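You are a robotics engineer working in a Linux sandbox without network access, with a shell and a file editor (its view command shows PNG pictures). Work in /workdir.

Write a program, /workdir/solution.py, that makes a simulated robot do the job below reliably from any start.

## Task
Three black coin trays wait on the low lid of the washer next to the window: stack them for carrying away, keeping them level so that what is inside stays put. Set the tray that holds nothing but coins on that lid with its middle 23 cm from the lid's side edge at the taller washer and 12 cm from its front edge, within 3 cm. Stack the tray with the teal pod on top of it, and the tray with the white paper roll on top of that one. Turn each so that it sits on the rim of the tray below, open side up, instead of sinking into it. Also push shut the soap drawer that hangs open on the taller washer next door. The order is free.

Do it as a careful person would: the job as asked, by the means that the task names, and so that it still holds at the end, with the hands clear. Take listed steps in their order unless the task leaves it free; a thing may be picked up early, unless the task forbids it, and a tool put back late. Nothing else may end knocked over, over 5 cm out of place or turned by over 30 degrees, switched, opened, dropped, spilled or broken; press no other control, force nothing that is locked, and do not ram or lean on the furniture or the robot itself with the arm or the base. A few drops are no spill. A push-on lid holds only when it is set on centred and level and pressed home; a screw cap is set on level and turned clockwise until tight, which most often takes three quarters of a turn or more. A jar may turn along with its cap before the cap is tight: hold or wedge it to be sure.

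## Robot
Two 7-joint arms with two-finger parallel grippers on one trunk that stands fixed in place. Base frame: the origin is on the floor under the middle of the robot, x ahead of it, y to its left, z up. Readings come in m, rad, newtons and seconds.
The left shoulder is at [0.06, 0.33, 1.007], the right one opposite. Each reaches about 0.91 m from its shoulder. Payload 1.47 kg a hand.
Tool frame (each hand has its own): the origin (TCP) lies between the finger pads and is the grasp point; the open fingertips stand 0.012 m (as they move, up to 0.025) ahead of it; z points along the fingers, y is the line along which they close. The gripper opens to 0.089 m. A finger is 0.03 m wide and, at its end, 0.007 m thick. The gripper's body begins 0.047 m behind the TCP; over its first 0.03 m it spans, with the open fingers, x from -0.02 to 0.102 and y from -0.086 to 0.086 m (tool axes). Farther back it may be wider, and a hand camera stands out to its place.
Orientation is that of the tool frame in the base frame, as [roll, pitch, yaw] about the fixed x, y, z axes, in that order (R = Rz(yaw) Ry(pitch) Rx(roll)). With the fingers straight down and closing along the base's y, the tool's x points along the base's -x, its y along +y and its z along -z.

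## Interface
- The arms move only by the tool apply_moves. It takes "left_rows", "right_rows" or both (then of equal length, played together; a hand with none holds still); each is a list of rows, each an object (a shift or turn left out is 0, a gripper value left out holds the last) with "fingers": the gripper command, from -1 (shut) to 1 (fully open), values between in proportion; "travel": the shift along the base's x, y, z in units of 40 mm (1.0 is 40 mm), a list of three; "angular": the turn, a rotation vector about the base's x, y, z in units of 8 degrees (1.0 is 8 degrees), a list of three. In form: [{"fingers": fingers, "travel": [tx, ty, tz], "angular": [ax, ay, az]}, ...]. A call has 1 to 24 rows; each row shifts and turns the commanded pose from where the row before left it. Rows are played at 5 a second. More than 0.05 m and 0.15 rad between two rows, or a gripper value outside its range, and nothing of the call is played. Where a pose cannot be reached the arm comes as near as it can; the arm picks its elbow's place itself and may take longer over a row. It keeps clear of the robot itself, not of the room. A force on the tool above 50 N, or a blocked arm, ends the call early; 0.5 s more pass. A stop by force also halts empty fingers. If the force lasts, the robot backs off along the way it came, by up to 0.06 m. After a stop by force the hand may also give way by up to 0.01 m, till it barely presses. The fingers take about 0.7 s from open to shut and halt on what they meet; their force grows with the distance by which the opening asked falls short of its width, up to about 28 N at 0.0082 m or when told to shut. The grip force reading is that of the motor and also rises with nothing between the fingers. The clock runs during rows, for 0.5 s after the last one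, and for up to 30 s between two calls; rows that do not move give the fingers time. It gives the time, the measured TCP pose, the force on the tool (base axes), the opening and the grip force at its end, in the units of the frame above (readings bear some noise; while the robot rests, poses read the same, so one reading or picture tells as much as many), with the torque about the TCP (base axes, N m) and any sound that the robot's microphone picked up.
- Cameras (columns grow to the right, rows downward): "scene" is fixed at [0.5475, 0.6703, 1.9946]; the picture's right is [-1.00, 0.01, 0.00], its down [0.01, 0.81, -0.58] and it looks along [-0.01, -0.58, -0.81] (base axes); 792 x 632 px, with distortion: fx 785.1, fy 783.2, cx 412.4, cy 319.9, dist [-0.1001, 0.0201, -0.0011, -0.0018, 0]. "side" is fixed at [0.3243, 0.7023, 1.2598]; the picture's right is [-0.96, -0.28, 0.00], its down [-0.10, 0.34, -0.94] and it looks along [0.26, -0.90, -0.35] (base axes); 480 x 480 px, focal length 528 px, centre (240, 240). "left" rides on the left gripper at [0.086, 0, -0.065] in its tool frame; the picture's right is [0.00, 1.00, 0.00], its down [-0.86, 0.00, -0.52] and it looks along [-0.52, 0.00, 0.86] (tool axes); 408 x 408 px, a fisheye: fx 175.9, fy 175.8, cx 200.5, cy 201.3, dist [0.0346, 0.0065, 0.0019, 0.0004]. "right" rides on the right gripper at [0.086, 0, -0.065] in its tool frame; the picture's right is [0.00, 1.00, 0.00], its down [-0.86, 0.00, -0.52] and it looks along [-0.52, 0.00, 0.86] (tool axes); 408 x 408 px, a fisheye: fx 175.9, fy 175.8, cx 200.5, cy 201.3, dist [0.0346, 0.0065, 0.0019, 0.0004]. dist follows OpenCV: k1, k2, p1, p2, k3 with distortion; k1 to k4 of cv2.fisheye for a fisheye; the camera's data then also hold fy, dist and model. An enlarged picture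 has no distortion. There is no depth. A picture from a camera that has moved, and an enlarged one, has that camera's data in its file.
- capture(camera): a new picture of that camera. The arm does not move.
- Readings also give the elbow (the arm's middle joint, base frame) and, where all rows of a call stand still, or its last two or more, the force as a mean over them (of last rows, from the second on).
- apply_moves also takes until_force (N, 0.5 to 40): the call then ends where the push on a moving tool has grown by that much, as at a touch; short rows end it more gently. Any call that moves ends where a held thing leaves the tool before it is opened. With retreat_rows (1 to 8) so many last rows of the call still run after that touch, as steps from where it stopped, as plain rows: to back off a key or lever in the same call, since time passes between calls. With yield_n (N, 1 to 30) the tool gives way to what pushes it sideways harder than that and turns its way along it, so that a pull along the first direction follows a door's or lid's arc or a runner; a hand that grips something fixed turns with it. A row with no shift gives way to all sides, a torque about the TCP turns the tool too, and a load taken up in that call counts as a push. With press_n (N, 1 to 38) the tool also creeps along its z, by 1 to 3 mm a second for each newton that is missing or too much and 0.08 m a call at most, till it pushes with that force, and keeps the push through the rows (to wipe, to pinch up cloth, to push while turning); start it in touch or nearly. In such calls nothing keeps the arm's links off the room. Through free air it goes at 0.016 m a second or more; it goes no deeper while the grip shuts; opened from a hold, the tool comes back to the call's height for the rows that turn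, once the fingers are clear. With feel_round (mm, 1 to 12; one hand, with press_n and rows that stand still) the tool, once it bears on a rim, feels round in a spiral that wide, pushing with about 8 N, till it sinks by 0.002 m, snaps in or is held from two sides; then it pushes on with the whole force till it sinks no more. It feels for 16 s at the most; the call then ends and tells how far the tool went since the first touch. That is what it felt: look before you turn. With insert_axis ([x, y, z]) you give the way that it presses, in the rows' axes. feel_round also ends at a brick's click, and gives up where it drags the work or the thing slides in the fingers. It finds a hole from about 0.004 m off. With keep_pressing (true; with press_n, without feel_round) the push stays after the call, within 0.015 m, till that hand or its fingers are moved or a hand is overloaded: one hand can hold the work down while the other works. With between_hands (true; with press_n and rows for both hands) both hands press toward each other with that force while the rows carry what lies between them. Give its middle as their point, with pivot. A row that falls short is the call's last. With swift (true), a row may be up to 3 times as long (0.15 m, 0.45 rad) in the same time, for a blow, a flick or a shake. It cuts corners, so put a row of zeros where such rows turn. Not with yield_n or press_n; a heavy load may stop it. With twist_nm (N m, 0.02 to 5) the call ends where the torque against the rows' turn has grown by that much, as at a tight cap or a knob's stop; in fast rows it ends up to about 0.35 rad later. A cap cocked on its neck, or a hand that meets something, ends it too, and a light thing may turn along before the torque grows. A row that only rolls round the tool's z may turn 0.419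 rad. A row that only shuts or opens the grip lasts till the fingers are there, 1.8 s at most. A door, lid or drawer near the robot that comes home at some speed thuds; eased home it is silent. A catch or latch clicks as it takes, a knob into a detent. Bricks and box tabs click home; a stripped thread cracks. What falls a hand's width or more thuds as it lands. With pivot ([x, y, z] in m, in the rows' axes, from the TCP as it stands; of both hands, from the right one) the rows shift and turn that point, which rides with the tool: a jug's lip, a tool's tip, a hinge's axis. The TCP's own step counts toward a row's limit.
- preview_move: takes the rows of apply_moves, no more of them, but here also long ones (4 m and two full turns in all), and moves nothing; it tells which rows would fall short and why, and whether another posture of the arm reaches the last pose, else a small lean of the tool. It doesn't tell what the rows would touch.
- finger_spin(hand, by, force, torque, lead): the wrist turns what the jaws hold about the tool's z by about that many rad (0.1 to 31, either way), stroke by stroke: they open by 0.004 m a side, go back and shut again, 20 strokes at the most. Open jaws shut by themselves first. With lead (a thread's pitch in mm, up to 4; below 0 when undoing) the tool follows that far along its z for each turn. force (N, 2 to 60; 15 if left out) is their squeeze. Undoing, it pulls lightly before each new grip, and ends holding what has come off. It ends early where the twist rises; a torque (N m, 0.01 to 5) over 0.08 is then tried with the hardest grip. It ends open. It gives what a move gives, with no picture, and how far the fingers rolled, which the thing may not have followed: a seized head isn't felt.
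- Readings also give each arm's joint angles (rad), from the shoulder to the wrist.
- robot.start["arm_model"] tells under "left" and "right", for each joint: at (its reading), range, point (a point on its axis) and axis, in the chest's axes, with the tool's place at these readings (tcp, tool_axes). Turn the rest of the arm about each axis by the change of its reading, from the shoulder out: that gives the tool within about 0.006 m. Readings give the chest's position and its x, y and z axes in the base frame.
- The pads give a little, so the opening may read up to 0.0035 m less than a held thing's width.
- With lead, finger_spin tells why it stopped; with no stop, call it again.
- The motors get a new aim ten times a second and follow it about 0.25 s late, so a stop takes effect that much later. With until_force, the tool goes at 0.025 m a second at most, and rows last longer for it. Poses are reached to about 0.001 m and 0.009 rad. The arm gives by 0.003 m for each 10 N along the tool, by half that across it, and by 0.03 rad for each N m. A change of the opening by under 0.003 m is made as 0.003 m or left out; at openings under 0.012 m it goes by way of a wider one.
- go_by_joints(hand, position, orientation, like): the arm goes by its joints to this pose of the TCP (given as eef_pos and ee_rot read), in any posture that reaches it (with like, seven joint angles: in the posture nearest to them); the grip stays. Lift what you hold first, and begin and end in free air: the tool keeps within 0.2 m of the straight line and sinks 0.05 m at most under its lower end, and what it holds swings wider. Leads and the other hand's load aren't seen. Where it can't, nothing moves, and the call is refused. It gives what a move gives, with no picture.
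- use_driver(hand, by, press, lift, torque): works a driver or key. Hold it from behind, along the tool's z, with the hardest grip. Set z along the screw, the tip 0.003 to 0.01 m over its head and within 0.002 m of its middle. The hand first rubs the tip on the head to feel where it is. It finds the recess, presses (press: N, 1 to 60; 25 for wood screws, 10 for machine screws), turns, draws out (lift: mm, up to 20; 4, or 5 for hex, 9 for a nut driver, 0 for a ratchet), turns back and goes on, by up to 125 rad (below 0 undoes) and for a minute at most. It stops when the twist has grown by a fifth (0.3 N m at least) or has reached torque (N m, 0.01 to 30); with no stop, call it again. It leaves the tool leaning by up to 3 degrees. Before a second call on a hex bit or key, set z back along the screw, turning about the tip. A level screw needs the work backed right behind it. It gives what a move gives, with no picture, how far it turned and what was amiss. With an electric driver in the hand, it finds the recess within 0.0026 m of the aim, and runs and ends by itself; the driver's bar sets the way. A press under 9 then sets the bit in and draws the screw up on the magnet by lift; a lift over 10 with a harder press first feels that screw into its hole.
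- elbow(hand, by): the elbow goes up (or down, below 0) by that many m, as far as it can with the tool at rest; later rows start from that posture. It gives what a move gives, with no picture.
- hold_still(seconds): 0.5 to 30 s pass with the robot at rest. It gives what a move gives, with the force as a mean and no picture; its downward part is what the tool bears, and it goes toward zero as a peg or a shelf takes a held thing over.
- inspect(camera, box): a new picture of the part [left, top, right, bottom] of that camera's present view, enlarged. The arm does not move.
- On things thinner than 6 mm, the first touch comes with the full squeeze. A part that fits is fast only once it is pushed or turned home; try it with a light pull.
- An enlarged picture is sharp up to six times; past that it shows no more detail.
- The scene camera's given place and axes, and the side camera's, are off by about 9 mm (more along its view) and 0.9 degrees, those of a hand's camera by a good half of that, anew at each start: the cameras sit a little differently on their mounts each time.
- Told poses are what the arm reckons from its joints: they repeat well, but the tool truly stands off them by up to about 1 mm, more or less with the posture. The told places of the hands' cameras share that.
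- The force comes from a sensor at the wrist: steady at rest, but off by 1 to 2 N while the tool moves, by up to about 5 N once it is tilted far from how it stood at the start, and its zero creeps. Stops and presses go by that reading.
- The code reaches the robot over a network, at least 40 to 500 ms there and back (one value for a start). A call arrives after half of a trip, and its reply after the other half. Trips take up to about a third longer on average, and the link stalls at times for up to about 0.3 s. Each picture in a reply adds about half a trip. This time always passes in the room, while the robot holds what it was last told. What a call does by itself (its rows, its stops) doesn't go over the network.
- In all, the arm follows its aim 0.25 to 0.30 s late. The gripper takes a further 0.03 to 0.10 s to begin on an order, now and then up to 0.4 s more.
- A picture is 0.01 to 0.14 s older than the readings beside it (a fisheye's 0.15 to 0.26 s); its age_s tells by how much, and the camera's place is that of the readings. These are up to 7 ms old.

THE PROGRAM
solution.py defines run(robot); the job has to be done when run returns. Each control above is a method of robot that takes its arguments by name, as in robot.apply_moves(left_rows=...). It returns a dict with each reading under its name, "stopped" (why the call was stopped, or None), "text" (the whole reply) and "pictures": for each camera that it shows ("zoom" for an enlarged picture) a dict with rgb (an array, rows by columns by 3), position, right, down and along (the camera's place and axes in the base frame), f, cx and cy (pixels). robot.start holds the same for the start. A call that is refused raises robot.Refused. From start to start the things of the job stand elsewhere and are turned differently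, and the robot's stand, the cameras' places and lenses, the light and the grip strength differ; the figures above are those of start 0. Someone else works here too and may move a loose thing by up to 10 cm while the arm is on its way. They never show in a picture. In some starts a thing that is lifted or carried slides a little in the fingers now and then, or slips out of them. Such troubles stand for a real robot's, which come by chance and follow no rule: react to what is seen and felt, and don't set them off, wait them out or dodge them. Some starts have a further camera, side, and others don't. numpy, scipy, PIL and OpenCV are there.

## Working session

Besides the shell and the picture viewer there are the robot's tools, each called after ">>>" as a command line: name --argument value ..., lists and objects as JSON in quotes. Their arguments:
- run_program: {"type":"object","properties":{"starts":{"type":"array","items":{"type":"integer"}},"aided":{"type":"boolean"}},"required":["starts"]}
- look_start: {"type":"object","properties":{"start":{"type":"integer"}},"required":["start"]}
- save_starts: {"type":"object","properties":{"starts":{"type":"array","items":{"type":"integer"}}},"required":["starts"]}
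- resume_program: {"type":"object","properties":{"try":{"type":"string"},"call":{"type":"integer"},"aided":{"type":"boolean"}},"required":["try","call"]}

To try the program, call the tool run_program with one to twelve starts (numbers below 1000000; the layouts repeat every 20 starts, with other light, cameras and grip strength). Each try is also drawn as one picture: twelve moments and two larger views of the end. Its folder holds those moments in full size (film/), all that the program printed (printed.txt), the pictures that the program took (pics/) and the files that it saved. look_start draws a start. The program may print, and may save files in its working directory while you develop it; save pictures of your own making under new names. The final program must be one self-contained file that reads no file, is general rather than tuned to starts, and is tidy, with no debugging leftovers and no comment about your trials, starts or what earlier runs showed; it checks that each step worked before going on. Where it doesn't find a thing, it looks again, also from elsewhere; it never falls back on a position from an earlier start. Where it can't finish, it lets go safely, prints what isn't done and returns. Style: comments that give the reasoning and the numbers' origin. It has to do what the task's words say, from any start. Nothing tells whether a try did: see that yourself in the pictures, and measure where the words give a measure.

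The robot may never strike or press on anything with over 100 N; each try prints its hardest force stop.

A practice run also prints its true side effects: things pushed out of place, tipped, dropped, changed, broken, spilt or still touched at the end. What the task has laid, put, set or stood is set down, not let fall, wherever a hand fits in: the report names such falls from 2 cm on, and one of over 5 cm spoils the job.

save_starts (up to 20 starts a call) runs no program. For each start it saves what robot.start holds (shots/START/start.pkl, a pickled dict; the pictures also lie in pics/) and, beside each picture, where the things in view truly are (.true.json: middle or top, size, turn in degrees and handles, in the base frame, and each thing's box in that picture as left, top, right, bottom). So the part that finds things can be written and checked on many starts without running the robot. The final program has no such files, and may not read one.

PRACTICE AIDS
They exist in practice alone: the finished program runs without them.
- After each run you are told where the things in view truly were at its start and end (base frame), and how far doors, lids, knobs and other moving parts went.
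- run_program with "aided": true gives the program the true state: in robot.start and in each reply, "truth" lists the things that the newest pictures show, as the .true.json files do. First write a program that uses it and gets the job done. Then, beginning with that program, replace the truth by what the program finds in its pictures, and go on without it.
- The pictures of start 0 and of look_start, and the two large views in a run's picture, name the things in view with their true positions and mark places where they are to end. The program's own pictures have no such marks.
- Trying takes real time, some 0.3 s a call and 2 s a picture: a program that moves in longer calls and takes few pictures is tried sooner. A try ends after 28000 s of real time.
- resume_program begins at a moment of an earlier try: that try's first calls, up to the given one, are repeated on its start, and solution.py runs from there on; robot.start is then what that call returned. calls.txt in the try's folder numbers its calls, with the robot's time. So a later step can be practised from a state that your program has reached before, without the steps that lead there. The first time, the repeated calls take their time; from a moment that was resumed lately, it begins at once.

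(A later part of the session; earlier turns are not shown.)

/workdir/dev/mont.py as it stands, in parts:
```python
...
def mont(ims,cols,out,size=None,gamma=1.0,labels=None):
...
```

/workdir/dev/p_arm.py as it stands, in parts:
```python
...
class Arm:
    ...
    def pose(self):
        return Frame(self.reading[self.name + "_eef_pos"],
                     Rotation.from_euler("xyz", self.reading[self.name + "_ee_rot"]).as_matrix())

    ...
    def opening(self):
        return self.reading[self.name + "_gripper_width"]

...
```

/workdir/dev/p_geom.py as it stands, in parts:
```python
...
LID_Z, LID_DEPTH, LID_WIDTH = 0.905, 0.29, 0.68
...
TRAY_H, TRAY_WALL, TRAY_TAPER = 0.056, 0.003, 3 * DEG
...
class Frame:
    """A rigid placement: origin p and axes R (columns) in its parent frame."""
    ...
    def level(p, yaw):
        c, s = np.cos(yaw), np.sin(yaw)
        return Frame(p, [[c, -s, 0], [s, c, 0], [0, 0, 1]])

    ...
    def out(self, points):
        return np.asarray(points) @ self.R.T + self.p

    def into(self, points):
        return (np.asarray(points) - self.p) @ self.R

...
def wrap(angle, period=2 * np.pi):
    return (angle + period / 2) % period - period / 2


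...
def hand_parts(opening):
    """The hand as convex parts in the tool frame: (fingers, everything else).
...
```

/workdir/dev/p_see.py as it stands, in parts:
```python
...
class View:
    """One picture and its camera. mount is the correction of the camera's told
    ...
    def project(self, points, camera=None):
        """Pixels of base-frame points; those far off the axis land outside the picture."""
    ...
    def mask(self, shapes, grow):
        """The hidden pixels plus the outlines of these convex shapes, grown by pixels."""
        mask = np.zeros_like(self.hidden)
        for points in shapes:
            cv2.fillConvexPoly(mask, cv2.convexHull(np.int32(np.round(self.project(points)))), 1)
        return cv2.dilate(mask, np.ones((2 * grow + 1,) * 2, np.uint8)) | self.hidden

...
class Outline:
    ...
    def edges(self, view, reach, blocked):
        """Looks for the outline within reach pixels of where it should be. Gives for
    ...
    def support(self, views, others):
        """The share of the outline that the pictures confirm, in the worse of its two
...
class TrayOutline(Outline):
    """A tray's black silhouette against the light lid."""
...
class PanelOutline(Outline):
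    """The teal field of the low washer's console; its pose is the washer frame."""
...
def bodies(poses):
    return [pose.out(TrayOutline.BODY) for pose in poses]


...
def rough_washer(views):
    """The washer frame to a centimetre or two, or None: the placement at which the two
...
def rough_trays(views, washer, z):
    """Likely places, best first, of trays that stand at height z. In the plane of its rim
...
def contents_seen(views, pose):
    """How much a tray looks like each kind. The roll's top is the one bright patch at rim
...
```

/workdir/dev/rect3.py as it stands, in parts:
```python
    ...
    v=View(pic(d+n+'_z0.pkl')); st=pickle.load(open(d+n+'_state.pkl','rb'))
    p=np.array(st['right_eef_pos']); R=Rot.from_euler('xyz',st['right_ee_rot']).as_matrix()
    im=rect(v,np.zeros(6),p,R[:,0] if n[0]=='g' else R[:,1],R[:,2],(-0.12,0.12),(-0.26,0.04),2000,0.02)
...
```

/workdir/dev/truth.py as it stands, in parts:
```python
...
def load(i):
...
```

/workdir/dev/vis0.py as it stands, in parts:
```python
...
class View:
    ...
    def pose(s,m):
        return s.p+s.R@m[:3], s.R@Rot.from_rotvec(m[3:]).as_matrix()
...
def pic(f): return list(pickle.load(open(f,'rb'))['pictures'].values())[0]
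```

```bash
cd /workdir; cat dev/t1.py dev/truth.py dev/test_w.py dev/mont.py dev/vis0.py
```

```text
LOG = open("log.txt", "w")
def log(*a): print(*a, file=LOG, flush=True)
def show(tag, robot, arm):
    rd = arm.reading
    out = []
    for t in rd.get("truth", []):
        if "tray" in t["name"]: out.append(f"{t['name'][7]}:{t['centre']} y{t['yaw']} t{t['tilt']}")
        if "3 soap" in t["name"]: out.append(f"dr {t['now']}")
    log(tag, round(rd["time"], 1), arm.name, arm.pose.p.round(4), "F", arm.force, "w", arm.opening, (rd["stopped"] or "")[:60], [l for l in rd["text"].split("\n") if any(w in l for w in ('sound', 'reach', 'heard', 'click', 'thud'))], " | ".join(out))


def run(robot):
    import pickle
    T = {t["name"]: t for t in robot.start["truth"]}
    lid = T["washer 4 lid"]; yaw = np.radians(lid["yaw"] + 90)
    W = Frame.level([0, 0, 0], yaw); W.p = np.array([*lid["top"][:2], 0]) + W.R @ [-0.14, 0.341, 0]
    arms = {h: Arm(robot, h) for h in HANDS}
    park = {"right": tool_pose([0.32, -0.38, 1.2], 0, 0), "left": tool_pose([0.30, 0.60, 1.2], 0.6, 0)}
    for h, a in arms.items():
        q7 = a.reading[h + "_joint angles"][6]
        half = np.pi / 2 * np.sign(q7 * a.last_joint_sense)
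        a.move(tool_pose(a.pose.p, np.pi + half, 0))
        a.move(park[h]); show("park", robot, a)
    def tray(k, arm):
        for t in robot.capture(camera=arm.name)["truth"]: T[t["name"]] = t
        t = T[f"washer {k} coin tray"]
        return Frame.level(np.array(t["centre"]) - [0, 0, 0.028], yaw + wrap(np.radians(t["yaw"] + 90) - yaw, np.pi))
    n = [0]
    def snap(name, arm):
        n[0] += 1
        r = robot.capture(camera=arm.name); r["state"] = arm.reading; r["hand"] = arm.name; pickle.dump(r, open(f"{n[0]:02d}_{name}.pkl", "wb"))
    def one(k):
        arm = arms["right"]
        arm.move(tool_pose(W.out([-0.03, -0.28, 1.15]), yaw, 30 * DEG)); snap("look", arm); show("look", robot, arm)
        t = tray(k, arm)
        goal = Frame.level(W.out(GOAL) + [0, 0, TRAY_H * (k - 1)], yaw + (np.pi / 2 if k == 2 else 0))
        if k > 1: goal.p[:2] = tray(k - 1, arm).p[:2]
        best = None
        for h in (HANDS if k == 1 else ["right"]):
            for lean in (25, 30, 35, 40, 45):
                g = tool_pose([0, -0.0365, TRAY_H - 0.004], 0, lean * DEG) if k == 1 else tool_pose([0, 0, TRAY_H - (0.015 if lean <= 35 else 0.008)], 0, lean * DEG)
                s = max(arms[h].span((x @ g).shifted(UP * 0.02)) for x in (t, goal))
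                if s < 0.637 and best is None: best = (h, g, lean, s)
        h, g, lean, s = best
        if h == "left": arm.move(park["right"])
        arm = arms[h]; log("plan", k, h, lean, s)
        w = 0.026 if k == 1 else FULL_OPEN
        arm.set_fingers(w)
        pre = (t @ g) @ Frame([0, 0, -0.08], np.eye(3))
        arm.move(tool_pose(W.out([-0.08, min(-0.15, W.into(t.p)[1]), 1.15]), yaw, lean * DEG))
        arm.move(pre); show("pre", robot, arm)
        for _ in range(3):
            t2 = tray(k, arm); moved = np.linalg.norm(t2.p - t.p); t = t2
            if moved < 0.002: break
            log("MOVED", moved); arm.move((t @ g) @ Frame([0, 0, -0.08], np.eye(3)))
        snap(f"pre{k}", arm)
        arm.move(t @ g, step=0.015); show("at", robot, arm)
        arm.set_fingers(-1); show("grip", robot, arm); snap(f"grip{k}", arm)
        z = goal.p[2] - LID_Z + 0.015
        lost = arm.move(arm.pose.shifted(UP * z), step=0.015)
        show("lift", robot, arm); snap(f"lift{k}", arm)
        if not lost:
            lost = arm.move((goal @ g).shifted(UP * 0.015), step=0.02, turn=0.1)
            show("over", robot, arm); snap(f"over{k}", arm)
        if not lost:
            arm.feel(-UP * 0.023, 0.001, 3); show("down", robot, arm)
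        if lost: arm.move(arm.pose.shifted(UP * 0.03))
        arm.set_fingers(w); show("open", robot, arm)
        arm.move(arm.pose @ Frame([0, 0, -0.08], np.eye(3)), step=0.02); snap(f"back{k}", arm)
        arm.move(tool_pose(W.out([-0.08, -0.23, 1.16]), yaw, 30 * DEG)); show("away", robot, arm)
        if h == "left": arm.move(park[h])
        return not lost
    for k in (1, 2, 3):
        for _ in range(3):
            if one(k): break
    arm = arms["right"]
    arm.move(tool_pose(W.out([-0.12, -0.25, 1.1]), yaw, 50 * DEG)); snap("final", arm)
    arm.set_fingers(-1)
    head = yaw + 45 * DEG
    arm.move(tool_pose(W.out([-0.21, -0.05, 1.0]), head, 45 * DEG)); show("d0", robot, arm)
    arm.move(tool_pose(W.out([-0.21, 0.06, 0.814]), head, 45 * DEG)); show("d1", robot, arm); snap("dr", arm)
    for i in range(40):
        x = W.into(arm.pose.p)[0]
        s = arm.feel(W.R[:, 0] * (0.02 if x < -0.09 else 0.004), 0.004 if x < -0.09 else 0.001, 25); show("push %.4f %.1f" % (W.into(arm.pose.p)[0], arm.force @ W.R[:, 0]), robot, arm)
        if abs(arm.force @ W.R[:, 0]) > 30: break
    snap("dr2", arm)
    arm.move(arm.pose.shifted(-W.R[:, 0] * 0.08)); snap("dr3", arm); arm.play([{}] * 3); show("dback", robot, arm)
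    arm.move(tool_pose(W.out([-0.21, -0.05, 1.0]), head, 45 * DEG))
    arm.move(park["right"])
import pickle,json,glob,numpy as np
def load(i):
    s=pickle.load(open(f'/workdir/shots/{i}/start.pkl','rb'))
    T={}
    for f in glob.glob(f'/workdir/shots/{i}/pics/*.true.json'):
        for x in json.load(open(f))['things']:
            n=x['name']
            if n in('quarter','dollar coin'): T.setdefault('coins',{})[tuple(x['centre'])]=x
            else: T[n]=x
    return s,T
import sys,time; sys.path.insert(0,'dev')
from truth import *
exec(open('dev/p_geom.py').read()+open('dev/p_see.py').read().replace("return Frame.level([xs[i], ys[j], 0], yaws[k]) if scores.max() > 1.0 else None","m=scores.max(); scores[:,np.hypot(xs[:,None]-xs[i],ys-ys[j])<0.15]=0; return Frame.level([xs[i], ys[j], 0], yaws[k]),m,scores.max()"))
def trueW(T):
    lid = T["washer 4 lid"]; W = Frame.level([0, 0, 0], np.radians(lid["yaw"] + 90)); W.p = np.array([*lid["top"][:2], 0]) + W.R @ [-0.14, 0.341, 0]; return W
if __name__=='__main__':
  for i in map(int,sys.argv[1:]):
    s,T=load(i); W=trueW(T); out=f'{i} '
    for cams in (['scene','left','right'],['left','right']):
        t=time.time(); F,m,m2=rough_washer([View(s['pictures'][c]) for c in cams])
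        out+=f"| {(W.into(F.p)[:2]*1000).round()} {np.degrees(F.yaw-W.yaw):.1f} s {m:.2f}/{m2:.2f} "
    print(out,f'{time.time()-t:.1f}s')
import cv2,numpy as np
def mont(ims,cols,out,size=None,gamma=1.0,labels=None):
    L=[]
    for i,im in enumerate(ims):
        if gamma!=1: im=(255*(im/255.)**gamma).astype('uint8')
        if size: im=cv2.resize(im,size,interpolation=cv2.INTER_CUBIC if size[0]>im.shape[1] else cv2.INTER_AREA)
        im=np.ascontiguousarray(im)
        if labels: cv2.putText(im,str(labels[i]),(5,20),0,0.6,(0,255,255),2)
        L.append(im)
    while len(L)%cols: L.append(L[0]*0)
    cv2.imwrite(out,np.vstack([np.hstack(L[i:i+cols]) for i in range(0,len(L),cols)]))
import numpy as np, cv2, pickle
from scipy.spatial.transform import Rotation as Rot
from scipy.spatial import ConvexHull
from scipy.ndimage import map_coordinates, gaussian_filter
from scipy.optimize import least_squares
class View:
    def __init__(s,p):
        s.rgb=p['rgb']; s.p=np.array(p['position'],float)
        u,_,vt=np.linalg.svd(np.array([p['right'],p['down'],p['along']],float).T); s.R=u@vt
        s.f=np.array([p['f'],p.get('fy',p['f'])]); s.c=np.array([p['cx'],p['cy']]); s.model=p.get('model'); s.dist=p.get('dist')
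        s.grey=s.rgb.astype(np.float32).mean(2)
    def pose(s,m):
        return s.p+s.R@m[:3], s.R@Rot.from_rotvec(m[3:]).as_matrix()
    def project(s,X,m=np.zeros(6)):
        p,R=s.pose(m); q=(X-p)@R
        if s.model=='fisheye':
            r=np.hypot(q[...,0],q[...,1])+1e-12; t=np.arctan2(r,q[...,2]); k=s.dist; t2=t*t
            xy=q[...,:2]*(t*(1+t2*(k[0]+t2*(k[1]+t2*(k[2]+t2*k[3]))))/r)[...,None]
        else:
            xy=q[...,:2]/np.maximum(q[...,2:],1e-6)
            if s.model=='radial':
                k1,k2,p1,p2,k3=s.dist; x,y=xy[...,0],xy[...,1]; r2=x*x+y*y; g=1+r2*(k1+r2*(k2+r2*k3))
                xy=np.stack([x*g+2*p1*x*y+p2*(r2+2*x*x),y*g+p1*(r2+2*y*y)+2*p2*x*y],-1)
        return xy*s.f+s.c
def outline(a,b,r,n=5):
    P=[]
    for k,(sx,sy) in enumerate([(1,1),(-1,1),(-1,-1),(1,-1)]):
        t=np.linspace(0,np.pi/2,n)+k*np.pi/2
        P.append(np.c_[sx*(a-r)+r*np.cos(t),sy*(b-r)+r*np.sin(t)])
    return np.vstack(P)
def verts(sh):
    a,b,r,a2,b2,r2,h=sh
    return np.vstack([np.c_[outline(a,b,r),np.full(20,h)],np.c_[outline(a2,b2,r2),np.zeros(20)]])
def place(V,t): return Rot.from_euler('z',t[3]).apply(V)+t[:3]
def sil(v,m,W):
    p,_=v.pose(m); d=W.mean(0)-p; d/=np.linalg.norm(d); e1=np.cross(d,[0.3,0.9,0.1]); e1/=np.linalg.norm(e1); e2=np.cross(d,e1)
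    q=W-p; xy=np.c_[q@e1,q@e2]/(q@d)[:,None]; idx=ConvexHull(xy).vertices
    A=[];Bb=[];T=[]
    for i,j in zip(idx,np.roll(idx,-1)):
        n=max(1,int(round(np.linalg.norm(W[i]-W[j])/0.004)))
        for k in range(n): A.append(i);Bb.append(j);T.append((k+.5)/n)
    return np.array(A),np.array(Bb),np.array(T)[:,None]
def edges(v,m,W,rad):
    A,B,T=sil(v,m,W); X=W[A]*(1-T)+W[B]*T; u=v.project(X,m); t=v.project(X+0.01*(W[B]-W[A]),m)-u; t/=np.linalg.norm(t,axis=1)[:,None]
    n=np.c_[t[:,1],-t[:,0]]; n*=np.sign(((u-v.project(W.mean(0),m))*n).sum(1))[:,None]
    s=np.arange(-rad-2,rad+2.01,0.25); P=u[:,None]+s[None,:,None]*n[:,None]
    I=map_coordinates(v.grey,[P[...,1],P[...,0]],order=1,cval=np.nan)
    g=I[:,8:]-I[:,:-8]; g=np.nan_to_num(g); k=g.argmax(1); sc=s[4:-4]
    ok=(g.max(1)>25)&~np.isnan(I).any(1)&(k>0)&(k<g.shape[1]-1)
    w=np.clip(g-0.6*g.max(1)[:,None],0,None)*(abs(sc[None]-sc[k][:,None])<2); off=(w*sc).sum(1)/(w.sum(1)+1e-9)
    return A[ok],B[ok],T[ok],(u+off[:,None]*n)[ok],n[ok]
def pic(f): return list(pickle.load(open(f,'rb'))['pictures'].values())[0]
```

View /workdir/start0/pics/000_scene.png

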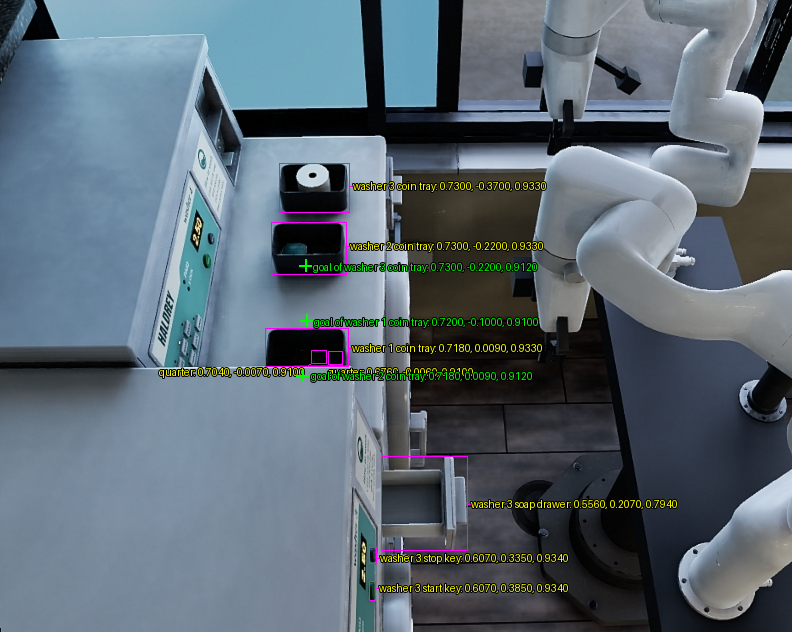

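```bash
cd /workdir; ls runs/007_start0 runs/007_start19 runs/004_start1; python - <<'E'
import sys,glob,pickle; sys.path.insert(0,'dev')
from mont import mont
from vis0 import pic
fs=sorted(glob.glob('runs/007_start0/*.pkl'))[:20]
mont([pic(f)['rgb'][...,::-1] for f in fs],5,'dev/m0.png',size=(330,330),labels=[f.split('/')[-1][:-4] for f in fs])
E
```

```text
runs/004_start1:
calls.txt
f0.pkl
f0_state.pkl
f0_z0.pkl
f1.pkl
f1_state.pkl
f1_z0.pkl
f2.pkl
f2_state.pkl
f2_z0.pkl
f3.pkl
f3_state.pkl
f3_z0.pkl
film
film.png
g0.pkl
g0_state.pkl
g0_z0.pkl
g3.pkl
g3_state.pkl
g3_z0.pkl
h0.pkl
h0_state.pkl
h0_z0.pkl
h1.pkl
h1_state.pkl
h1_z0.pkl
h2.pkl
h2_state.pkl
h2_z0.pkl
h3.pkl
h3_state.pkl
h3_z0.pkl
pics
printed.txt
solution.py
v0.pkl
v0_state.pkl
v0_z0.pkl
v1.pkl
v1_state.pkl
v1_z0.pkl
v2.pkl
v2_state.pkl
v2_z0.pkl
v3.pkl
v3_state.pkl
v3_z0.pkl
v4.pkl
v4_state.pkl
v4_z0.pkl
v5.pkl
v5_state.pkl
v5_z0.pkl
v6.pkl
v6_state.pkl
v6_z0.pkl
v7.pkl
v7_state.pkl
v7_z0.pkl
v8.pkl
v8_state.pkl
v8_z0.pkl

runs/007_start0:
01_look.pkl
02_pre1.pkl
03_grip1.pkl
04_lift1.pkl
05_over1.pkl
06_back1.pkl
07_look.pkl
08_pre2.pkl
09_grip2.pkl
10_lift2.pkl
11_over2.pkl
12_back2.pkl
13_look.pkl
14_pre3.pkl
15_grip3.pkl
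16_lift3.pkl
17_over3.pkl
18_back3.pkl
19_final.pkl
20_dr.pkl
21_dr2.pkl
22_dr3.pkl
calls.txt
film
film.png
log.txt
pics
printed.txt
solution.py

runs/007_start19:
01_look.pkl
02_pre1.pkl
03_grip1.pkl
04_lift1.pkl
05_over1.pkl
06_back1.pkl
07_look.pkl
08_pre2.pkl
09_grip2.pkl
10_lift2.pkl
11_over2.pkl
12_back2.pkl
13_look.pkl
14_pre3.pkl
15_grip3.pkl
16_lift3.pkl
17_over3.pkl
18_back3.pkl
19_final.pkl
20_dr.pkl
21_dr2.pkl
22_dr3.pkl
calls.txt
film
film.png
log.txt
pics
printed.txt
solution.py
```

View /workdir/dev/m0.png

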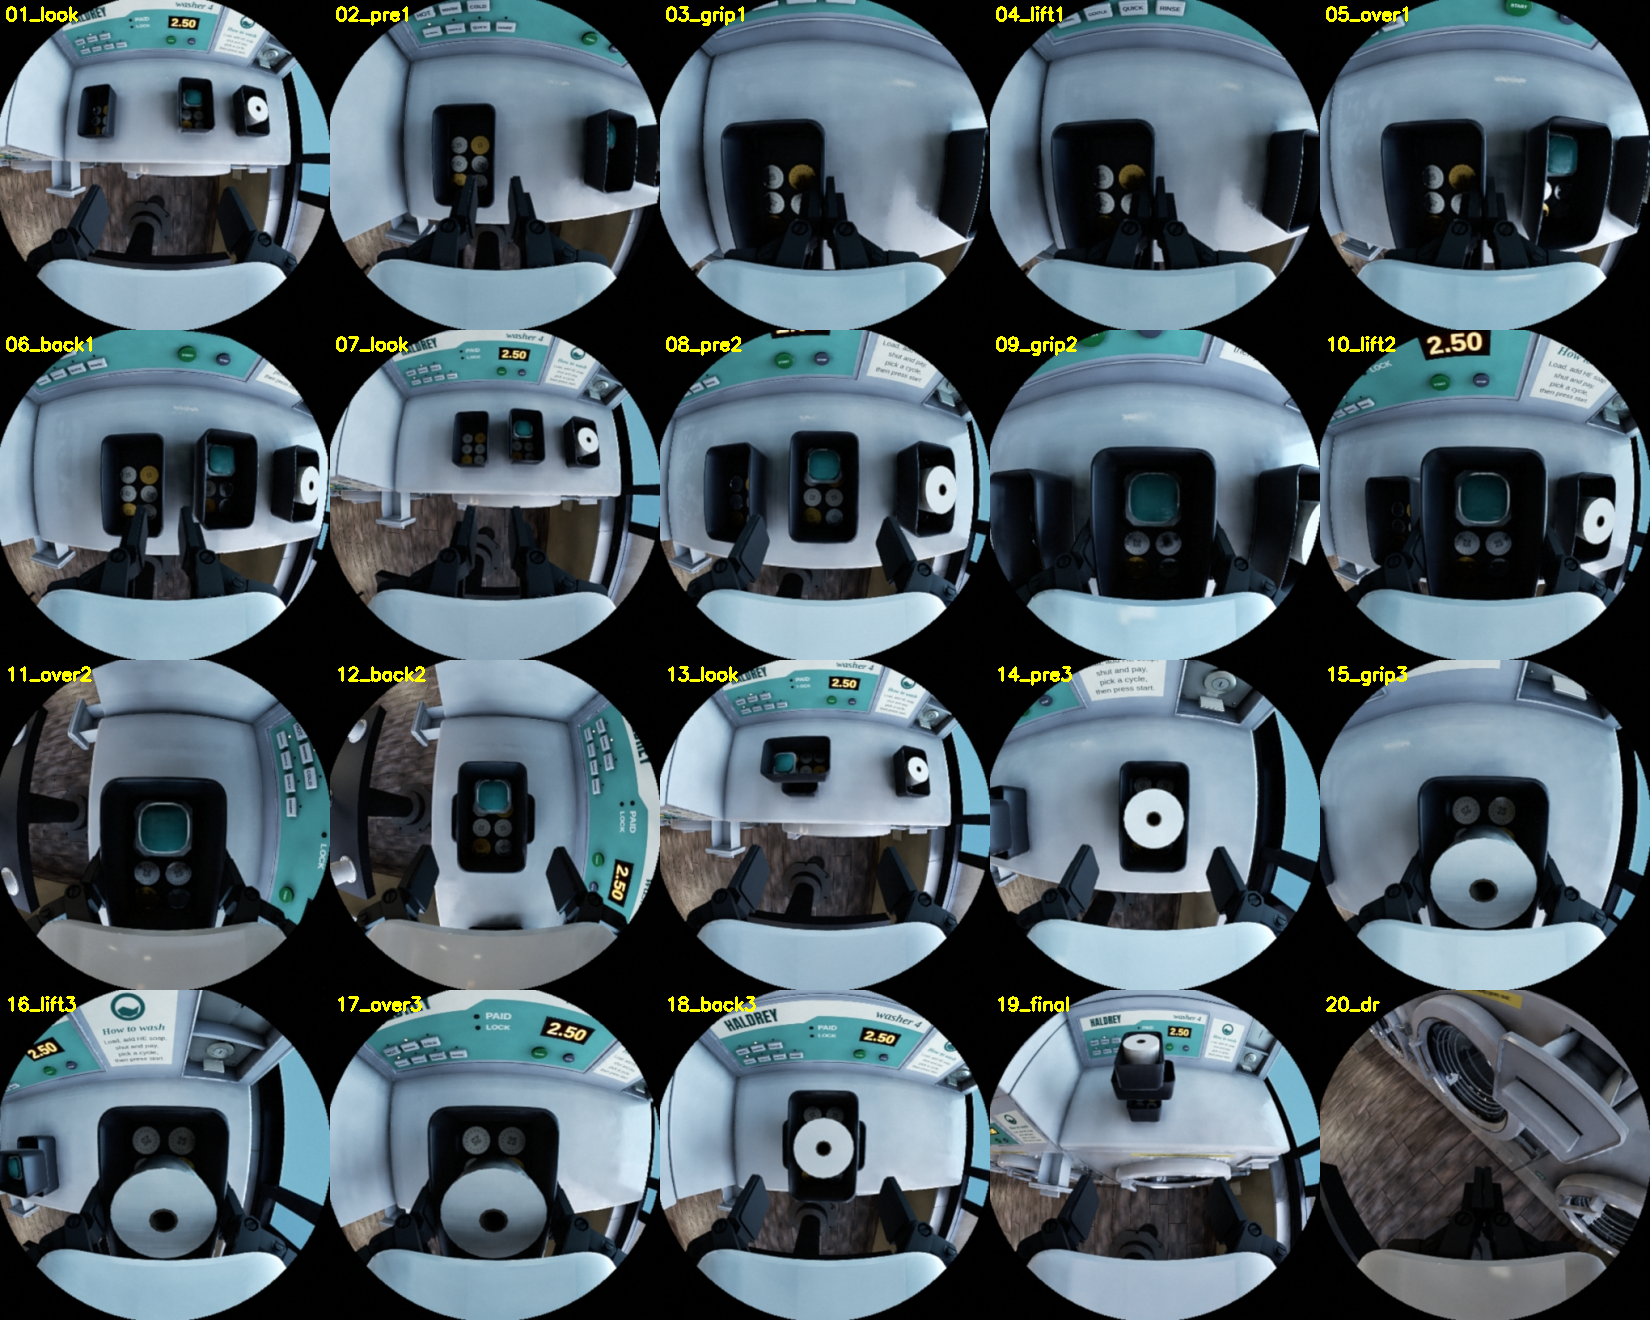

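```bash
cd /workdir; python --version; nproc; cat > dev/test_s.py <<'E'
import sys,time,glob,pickle; sys.path.insert(0,'dev')
from truth import *
from mont import mont
from vis0 import pic
exec(open('dev/p_geom.py').read()+open('dev/p_see.py').read())
def trueW(T):
    lid = T["washer 4 lid"]; W = Frame.level([0, 0, 0], np.radians(lid["yaw"] + 90)); W.p = np.array([*lid["top"][:2], 0]) + W.R @ [-0.14, 0.340, 0]; return W
def trueT(T,k):
    t=T[f"washer {k} coin tray"]; return Frame.level(np.array(t["centre"])-[0,0,0.028],np.radians(t["yaw"]+90))
def mkview(p,st,hand,mount):
    v=View(p,mount); pose=Frame(st[hand+"_eef_pos"],Rotation.from_euler("xyz",st[hand+"_ee_rot"]).as_matrix())
    f,r=hand_parts(st[hand+"_gripper_width"]); v.hidden=v.mask([pose.out(x) for x in f+r[:3]],4); v.rgb=p['rgb']; v.tool=pose; return v
def err(a,b): return f"{(b.into(a.p)*1000).round(1)} {np.degrees(wrap(a.yaw-b.yaw,np.pi)):.1f}"
def draw(v,things,others=()):
    im=cv2.resize(v.rgb[...,::-1],None,fx=2,fy=2); h=cv2.resize(v.hidden,None,fx=2,fy=2,interpolation=0)>0; im[h]=im[h]//2+np.uint8([0,0,60])
    for t in things:
        rest=[u.pose for u in things if u is not t and isinstance(u,TrayOutline)]
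        p,d,f,n=t.edges(v,4,v.mask([*others,*bodies(rest)],2)); u=v.project(t.pose.out(p))
        for a,b in zip(u,f):
            ok=np.linalg.norm(a-b)<1.5
            cv2.circle(im,tuple(np.int32(np.round(a*2+.5))),1,(0,255,0) if ok else (0,0,255),-1)
    return im
if __name__=='__main__':
    for i in range(20):
        s,T=load(i); W=trueW(T); d=[t for n,t in T.items() if '3 soap' in n]
        print(i,W.p[:2].round(3),round(np.degrees(W.yaw)),[ (W.into(t.get('centre',t.get('top'))).round(3),t.get('now')) for t in d], s['left_eef_pos'],s['right_eef_pos'])
    s,T=load(1); W=trueW(T); m=np.zeros(6)
    V=[mkview(pic(f'runs/004_start1/v{i}.pkl'),pickle.load(open(f'runs/004_start1/v{i}_state.pkl','rb')),'right',m) for i in range(9)]
    for v in V: print(W.into(v.tool.p).round(2),np.degrees(np.arctan2(v.tool.R[0,1],-v.tool.R[1,1])-W.yaw).round())
E
python dev/test_s.py
```

```text
Python 3.13.15
2
0 [0.6   0.129] 0 [(array([-0.044,  0.078,  0.794]), 0.1)] [0.3745, 0.1143, 1.1726] [0.3354, -0.2025, 1.23]
1 [0.55  0.179] 0 [(array([-0.044,  0.078,  0.794]), 0.1)] [0.3485, 0.6076, 1.1922] [0.3588, -0.1563, 1.1875]
2 [0.55  0.179] 0 [(array([-0.044,  0.078,  0.794]), 0.1)] [0.3565, 0.1616, 1.2346] [0.3728, -0.1228, 1.2075]
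3 [0.6   0.229] 0 [(array([-0.044,  0.078,  0.794]), 0.1)] [0.3314, 0.6244, 1.1589] [0.3815, -0.0889, 1.1449]
4 [ 0.551 -0.227] -45 [(array([-0.045,  0.078,  0.794]), 0.1)] [0.3203, -0.0017, 1.2067] [0.4119, -0.4253, 1.2019]
5 [0.55  0.179] 0 [(array([-0.044,  0.078,  0.794]), 0.1)] [0.3577, 0.1593, 1.1553] [0.36, -0.1537, 1.1697]
6 [ 0.515 -0.263] -45 [(array([-0.044,  0.079,  0.794]), 0.1)] [0.3165, -0.0489, 1.1522] [0.3767, -0.54, 1.144]
7 [0.55  0.129] 0 [(array([-0.044,  0.078,  0.794]), 0.1)] [0.3823, 0.086, 1.2129] [0.3541, -0.1675, 1.211]
8 [0.55  0.229] 0 [(array([-0.044,  0.078,  0.794]), 0.1)] [0.3568, 0.1629, 1.2277] [0.3724, -0.1196, 1.1561]
9 [ 0.515 -0.263] -45 [(array([-0.044,  0.079,  0.794]), 0.1)] [0.3161, -0.0504, 1.175] [0.3805, -0.3921, 1.1884]
10 [ 0.551 -0.227] -45 [(array([-0.045,  0.078,  0.794]), 0.1)] [0.3161, -0.0524, 1.2107] [0.3058, -0.4025, 1.1669]
11 [0.55  0.129] 0 [(array([-0.044,  0.078,  0.794]), 0.1)] [0.3701, 0.1282, 1.2076] [0.3408, -0.193, 1.2051]
12 [ 0.48  -0.298] -45 [(array([-0.044,  0.079,  0.794]), 0.1)] [0.3155, -0.0558, 1.2021] [0.3563, -0.4854, 1.1755]
13 [0.55  0.129] 0 [(array([-0.044,  0.078,  0.794]), 0.1)] [0.3808, 0.091, 1.2328] [0.3588, -0.1567, 1.2075]
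14 [0.55  0.129] 0 [(array([-0.044,  0.078,  0.794]), 0.1)] [0.3646, 0.142, 1.2171] [0.3425, -0.1902, 1.1741]
15 [ 0.48  -0.298] -45 [(array([-0.044,  0.079,  0.794]), 0.1)] [0.3178, -0.0394, 1.1593] [0.3997, -0.4121, 1.1767]
16 [0.6   0.229] 0 [(array([-0.044,  0.078,  0.794]), 0.1)] [0.352, 0.1717, 1.2261] [0.3622, -0.1485, 1.1515]
17 [0.6   0.229] 0 [(array([-0.044,  0.078,  0.794]), 0.1)] [0.3455, 0.1841, 1.1914] [0.3797, -0.0958, 1.2167]
18 [0.6   0.229] 0 [(array([-0.044,  0.078,  0.794]), 0.1)] [0.3395, 0.1955, 1.1953] [0.3696, -0.1282, 1.2226]
19 [0.6   0.229] 0 [(array([-0.044,  0.078,  0.794]), 0.1)] [0.3276, 0.2147, 1.184] [0.3653, -0.1414, 1.1753]
[-0.1  -0.38  1.2 ] -0.0
[ 0.07 -0.33  1.15] 0.0
[ 0.09 -0.43  1.08] 0.0
[ 0.09 -0.43  1.08] 70.0
[ 0.05 -0.43  1.08] -60.0
[ 0.05 -0.23  1.12] -0.0
[ 0.07 -0.13  1.1 ] 30.0
[-0.1  -0.13  1.1 ] 30.0
[-0.15 -0.33  1.  ] -0.0
```

```bash
cd /workdir; cat > dev/test_s2.py <<'E'
import sys; sys.path.insert(0,'dev')
from test_s import *
s,T=load(1); W=trueW(T)
W0=rough_washer([View(s['pictures'][c]) for c in ('scene','left','right')]); print('rough',err(W0,W))
for idx in ([7,1,4],[6,1,4],[0,7,4]):
    m=np.zeros(6); t0=time.time()
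    V=[mkview(pic(f'runs/004_start1/v{i}.pkl'),pickle.load(open(f'runs/004_start1/v{i}_state.pkl','rb')),'right',m) for i in idx]
    P=PanelOutline(W0); fit(V,[P],reaches=(14,8,4),calibrate=True); print('panel',err(P.pose,W),(m*1000).round(1),P.support(V,[]),round(time.time()-t0,1))
    R=rough_trays(V,P.pose,LID_Z); TR=[]
    for r in R:
        t=TrayOutline(r); fit(V,[t]); k=min((1,2,3),key=lambda k:np.linalg.norm(trueT(T,k).p-t.pose.p))
        print(' rough',k,err(r,trueT(T,k)),'fit',err(t.pose,trueT(T,k)),'sup',t.support(V,[]),{a:round(float(b),2) for a,b in contents_seen(V,t.pose).items()}); TR.append((k,t))
    print(' levels',[len(rough_trays(V,P.pose,LID_Z+l*TRAY_H)) for l in (1,2)],round(time.time()-t0,1))
    TR=TR[:3]; fit(V,[P]+[t for k,t in TR],reaches=(3,2),calibrate=True)
    print(' joint',err(P.pose,W),(m*1000).round(1),[err(t.pose,trueT(T,k)) for k,t in TR],round(time.time()-t0,1))
    if idx==[7,1,4]: mont([draw(v,[P]+[t for k,t in TR]) for v in V],3,'dev/m0.png',size=(640,640))
E
python dev/test_s2.py
```

```text
rough [-10.   1.   0.] -2.5
panel [-2.1  1.7  0. ] 0.2 [ 2.7 -0.2  1.8  2.8 -4.4 -0.3] 1.0 0.1
 rough 1 [-1.9 -4.7  0. ] 0.2 fit [-0.   1.1  0. ] 0.1 sup 0.975 {'roll': 0.0, 'pod': 0.0, 'coins': 1.0}
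 rough 2 [-1.8  7.3  0. ] -4.8 fit [-0.2  0.7  0. ] 0.0 sup 0.8050314465408805 {'roll': 0.0, 'pod': 1.0, 'coins': 0.0}
 rough 3 [-1.2  7.3  0. ] -4.8 fit [-0.2  1.3  0. ] -0.2 sup 0.6644295302013423 {'roll': 1.0, 'pod': 0.0, 'coins': 0.0}
 rough 3 [-129.5 -176.2    0. ] 5.2 fit [-127.5 -175.1    0. ] -0.9 sup 0.06060606060606061 {'roll': 0.0, 'pod': 0.0, 'coins': 1.0}
 rough 3 [  74.5 -172.4    0. ] -4.8 fit [  83.5 -174.6    0. ] 0.1 sup 0.04477611940298507 {'roll': 0.0, 'pod': 0.0, 'coins': 1.0}
 levels [5, 3] 0.7
 joint [-2.3  1.3  0. ] 0.2 [ 3.2 -0.6  1.1  0.2 -3.7 -0.8] ['[-0.5  0.2  0. ] 0.1', '[-0.7  0.5  0. ] 0.0', '[-0.7  1.   0. ] -0.1'] 0.9
panel [-4.6  0.4  0. ] 0.9 [  2.1  -2.5   0.7  -1.8  -3.7 -10.6] 1.0 0.1
 rough 1 [-1.  -1.5  0. ] 0.9 fit [-1.8  1.2  0. ] 0.1 sup 0.7851239669421488 {'roll': 0.0, 'pod': 0.0, 'coins': 1.0}
 rough 2 [-0.4  1.4  0. ] 0.9 fit [0.7 1.2 0. ] 0.3 sup 0.9689922480620154 {'roll': 0.0, 'pod': 1.0, 'coins': 0.0}
 rough 3 [1.7 7.4 0. ] -4.1 fit [2.  1.1 0. ] 0.3 sup 0.7588652482269503 {'roll': 1.0, 'pod': 0.0, 'coins': 0.0}
 rough 3 [-124.6 -177.5    0. ] 5.9 fit [-123.1 -176.9    0. ] 0.3 sup 0.06060606060606061 {'roll': 0.0, 'pod': 0.0, 'coins': 1.0}
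 rough 3 [  91.4 -171.3    0. ] 5.9 fit [  89.4 -173.7    0. ] 0.7 sup 0.05970149253731343 {'roll': 0.0, 'pod': 0.0, 'coins': 1.0}
 levels [5, 5] 0.7
 joint [-5.   0.3  0. ] 0.8 [ 1.3 -2.1  0.4 -3.5  0.3 -7.8] ['[-2.2  0.4  0. ] 0.0', '[-0.2  1.1  0. ] 0.4', '[0.9 1.2 0. ] 0.4'] 0.9
panel [-0.9  2.2  0. ] -0.1 [ 3.6  0.2  1.5  4.8 -4.7  2.3] 1.0 0.1
 rough 2 [-2.2  4.   0. ] -5.1 fit [-0.7  0.   0. ] -0.3 sup 0.8544303797468354 {'roll': 0.0, 'pod': 1.0, 'coins': 0.0}
 rough 1 [-3.9 -5.   0. ] -0.1 fit [0.6 0.3 0. ] -0.3 sup 0.990909090909091 {'roll': 0.01, 'pod': 0.0, 'coins': 0.99}
 rough 3 [-2.3  1.   0. ] -0.1 fit [-0.9  0.3  0. ] -0.2 sup 0.7682119205298014 {'roll': 1.0, 'pod': 0.0, 'coins': 0.0}
 rough 3 [-131.5 -178.8    0. ] 4.9 fit [-138.9 -185.9    0. ] 0.3 sup 0.13636363636363635 {'roll': 0.0, 'pod': 0.0, 'coins': 1.0}
 rough 3 [  66.5 -179.     0. ] 4.9 fit [  62.  -176.7    0. ] 0.1 sup 0.07547169811320754 {'roll': 0.0, 'pod': 0.0, 'coins': 1.0}
 levels [5, 5] 0.7
 joint [0.1 2.4 0. ] -0.2 [ 4.2 -0.4  0.6  2.5 -4.6  1.9] ['[-0.8 -0.4  0. ] -0.2', '[ 0.7 -0.4  0. ] -0.4', '[-1.2 -0.2  0. ] -0.1'] 0.9
```

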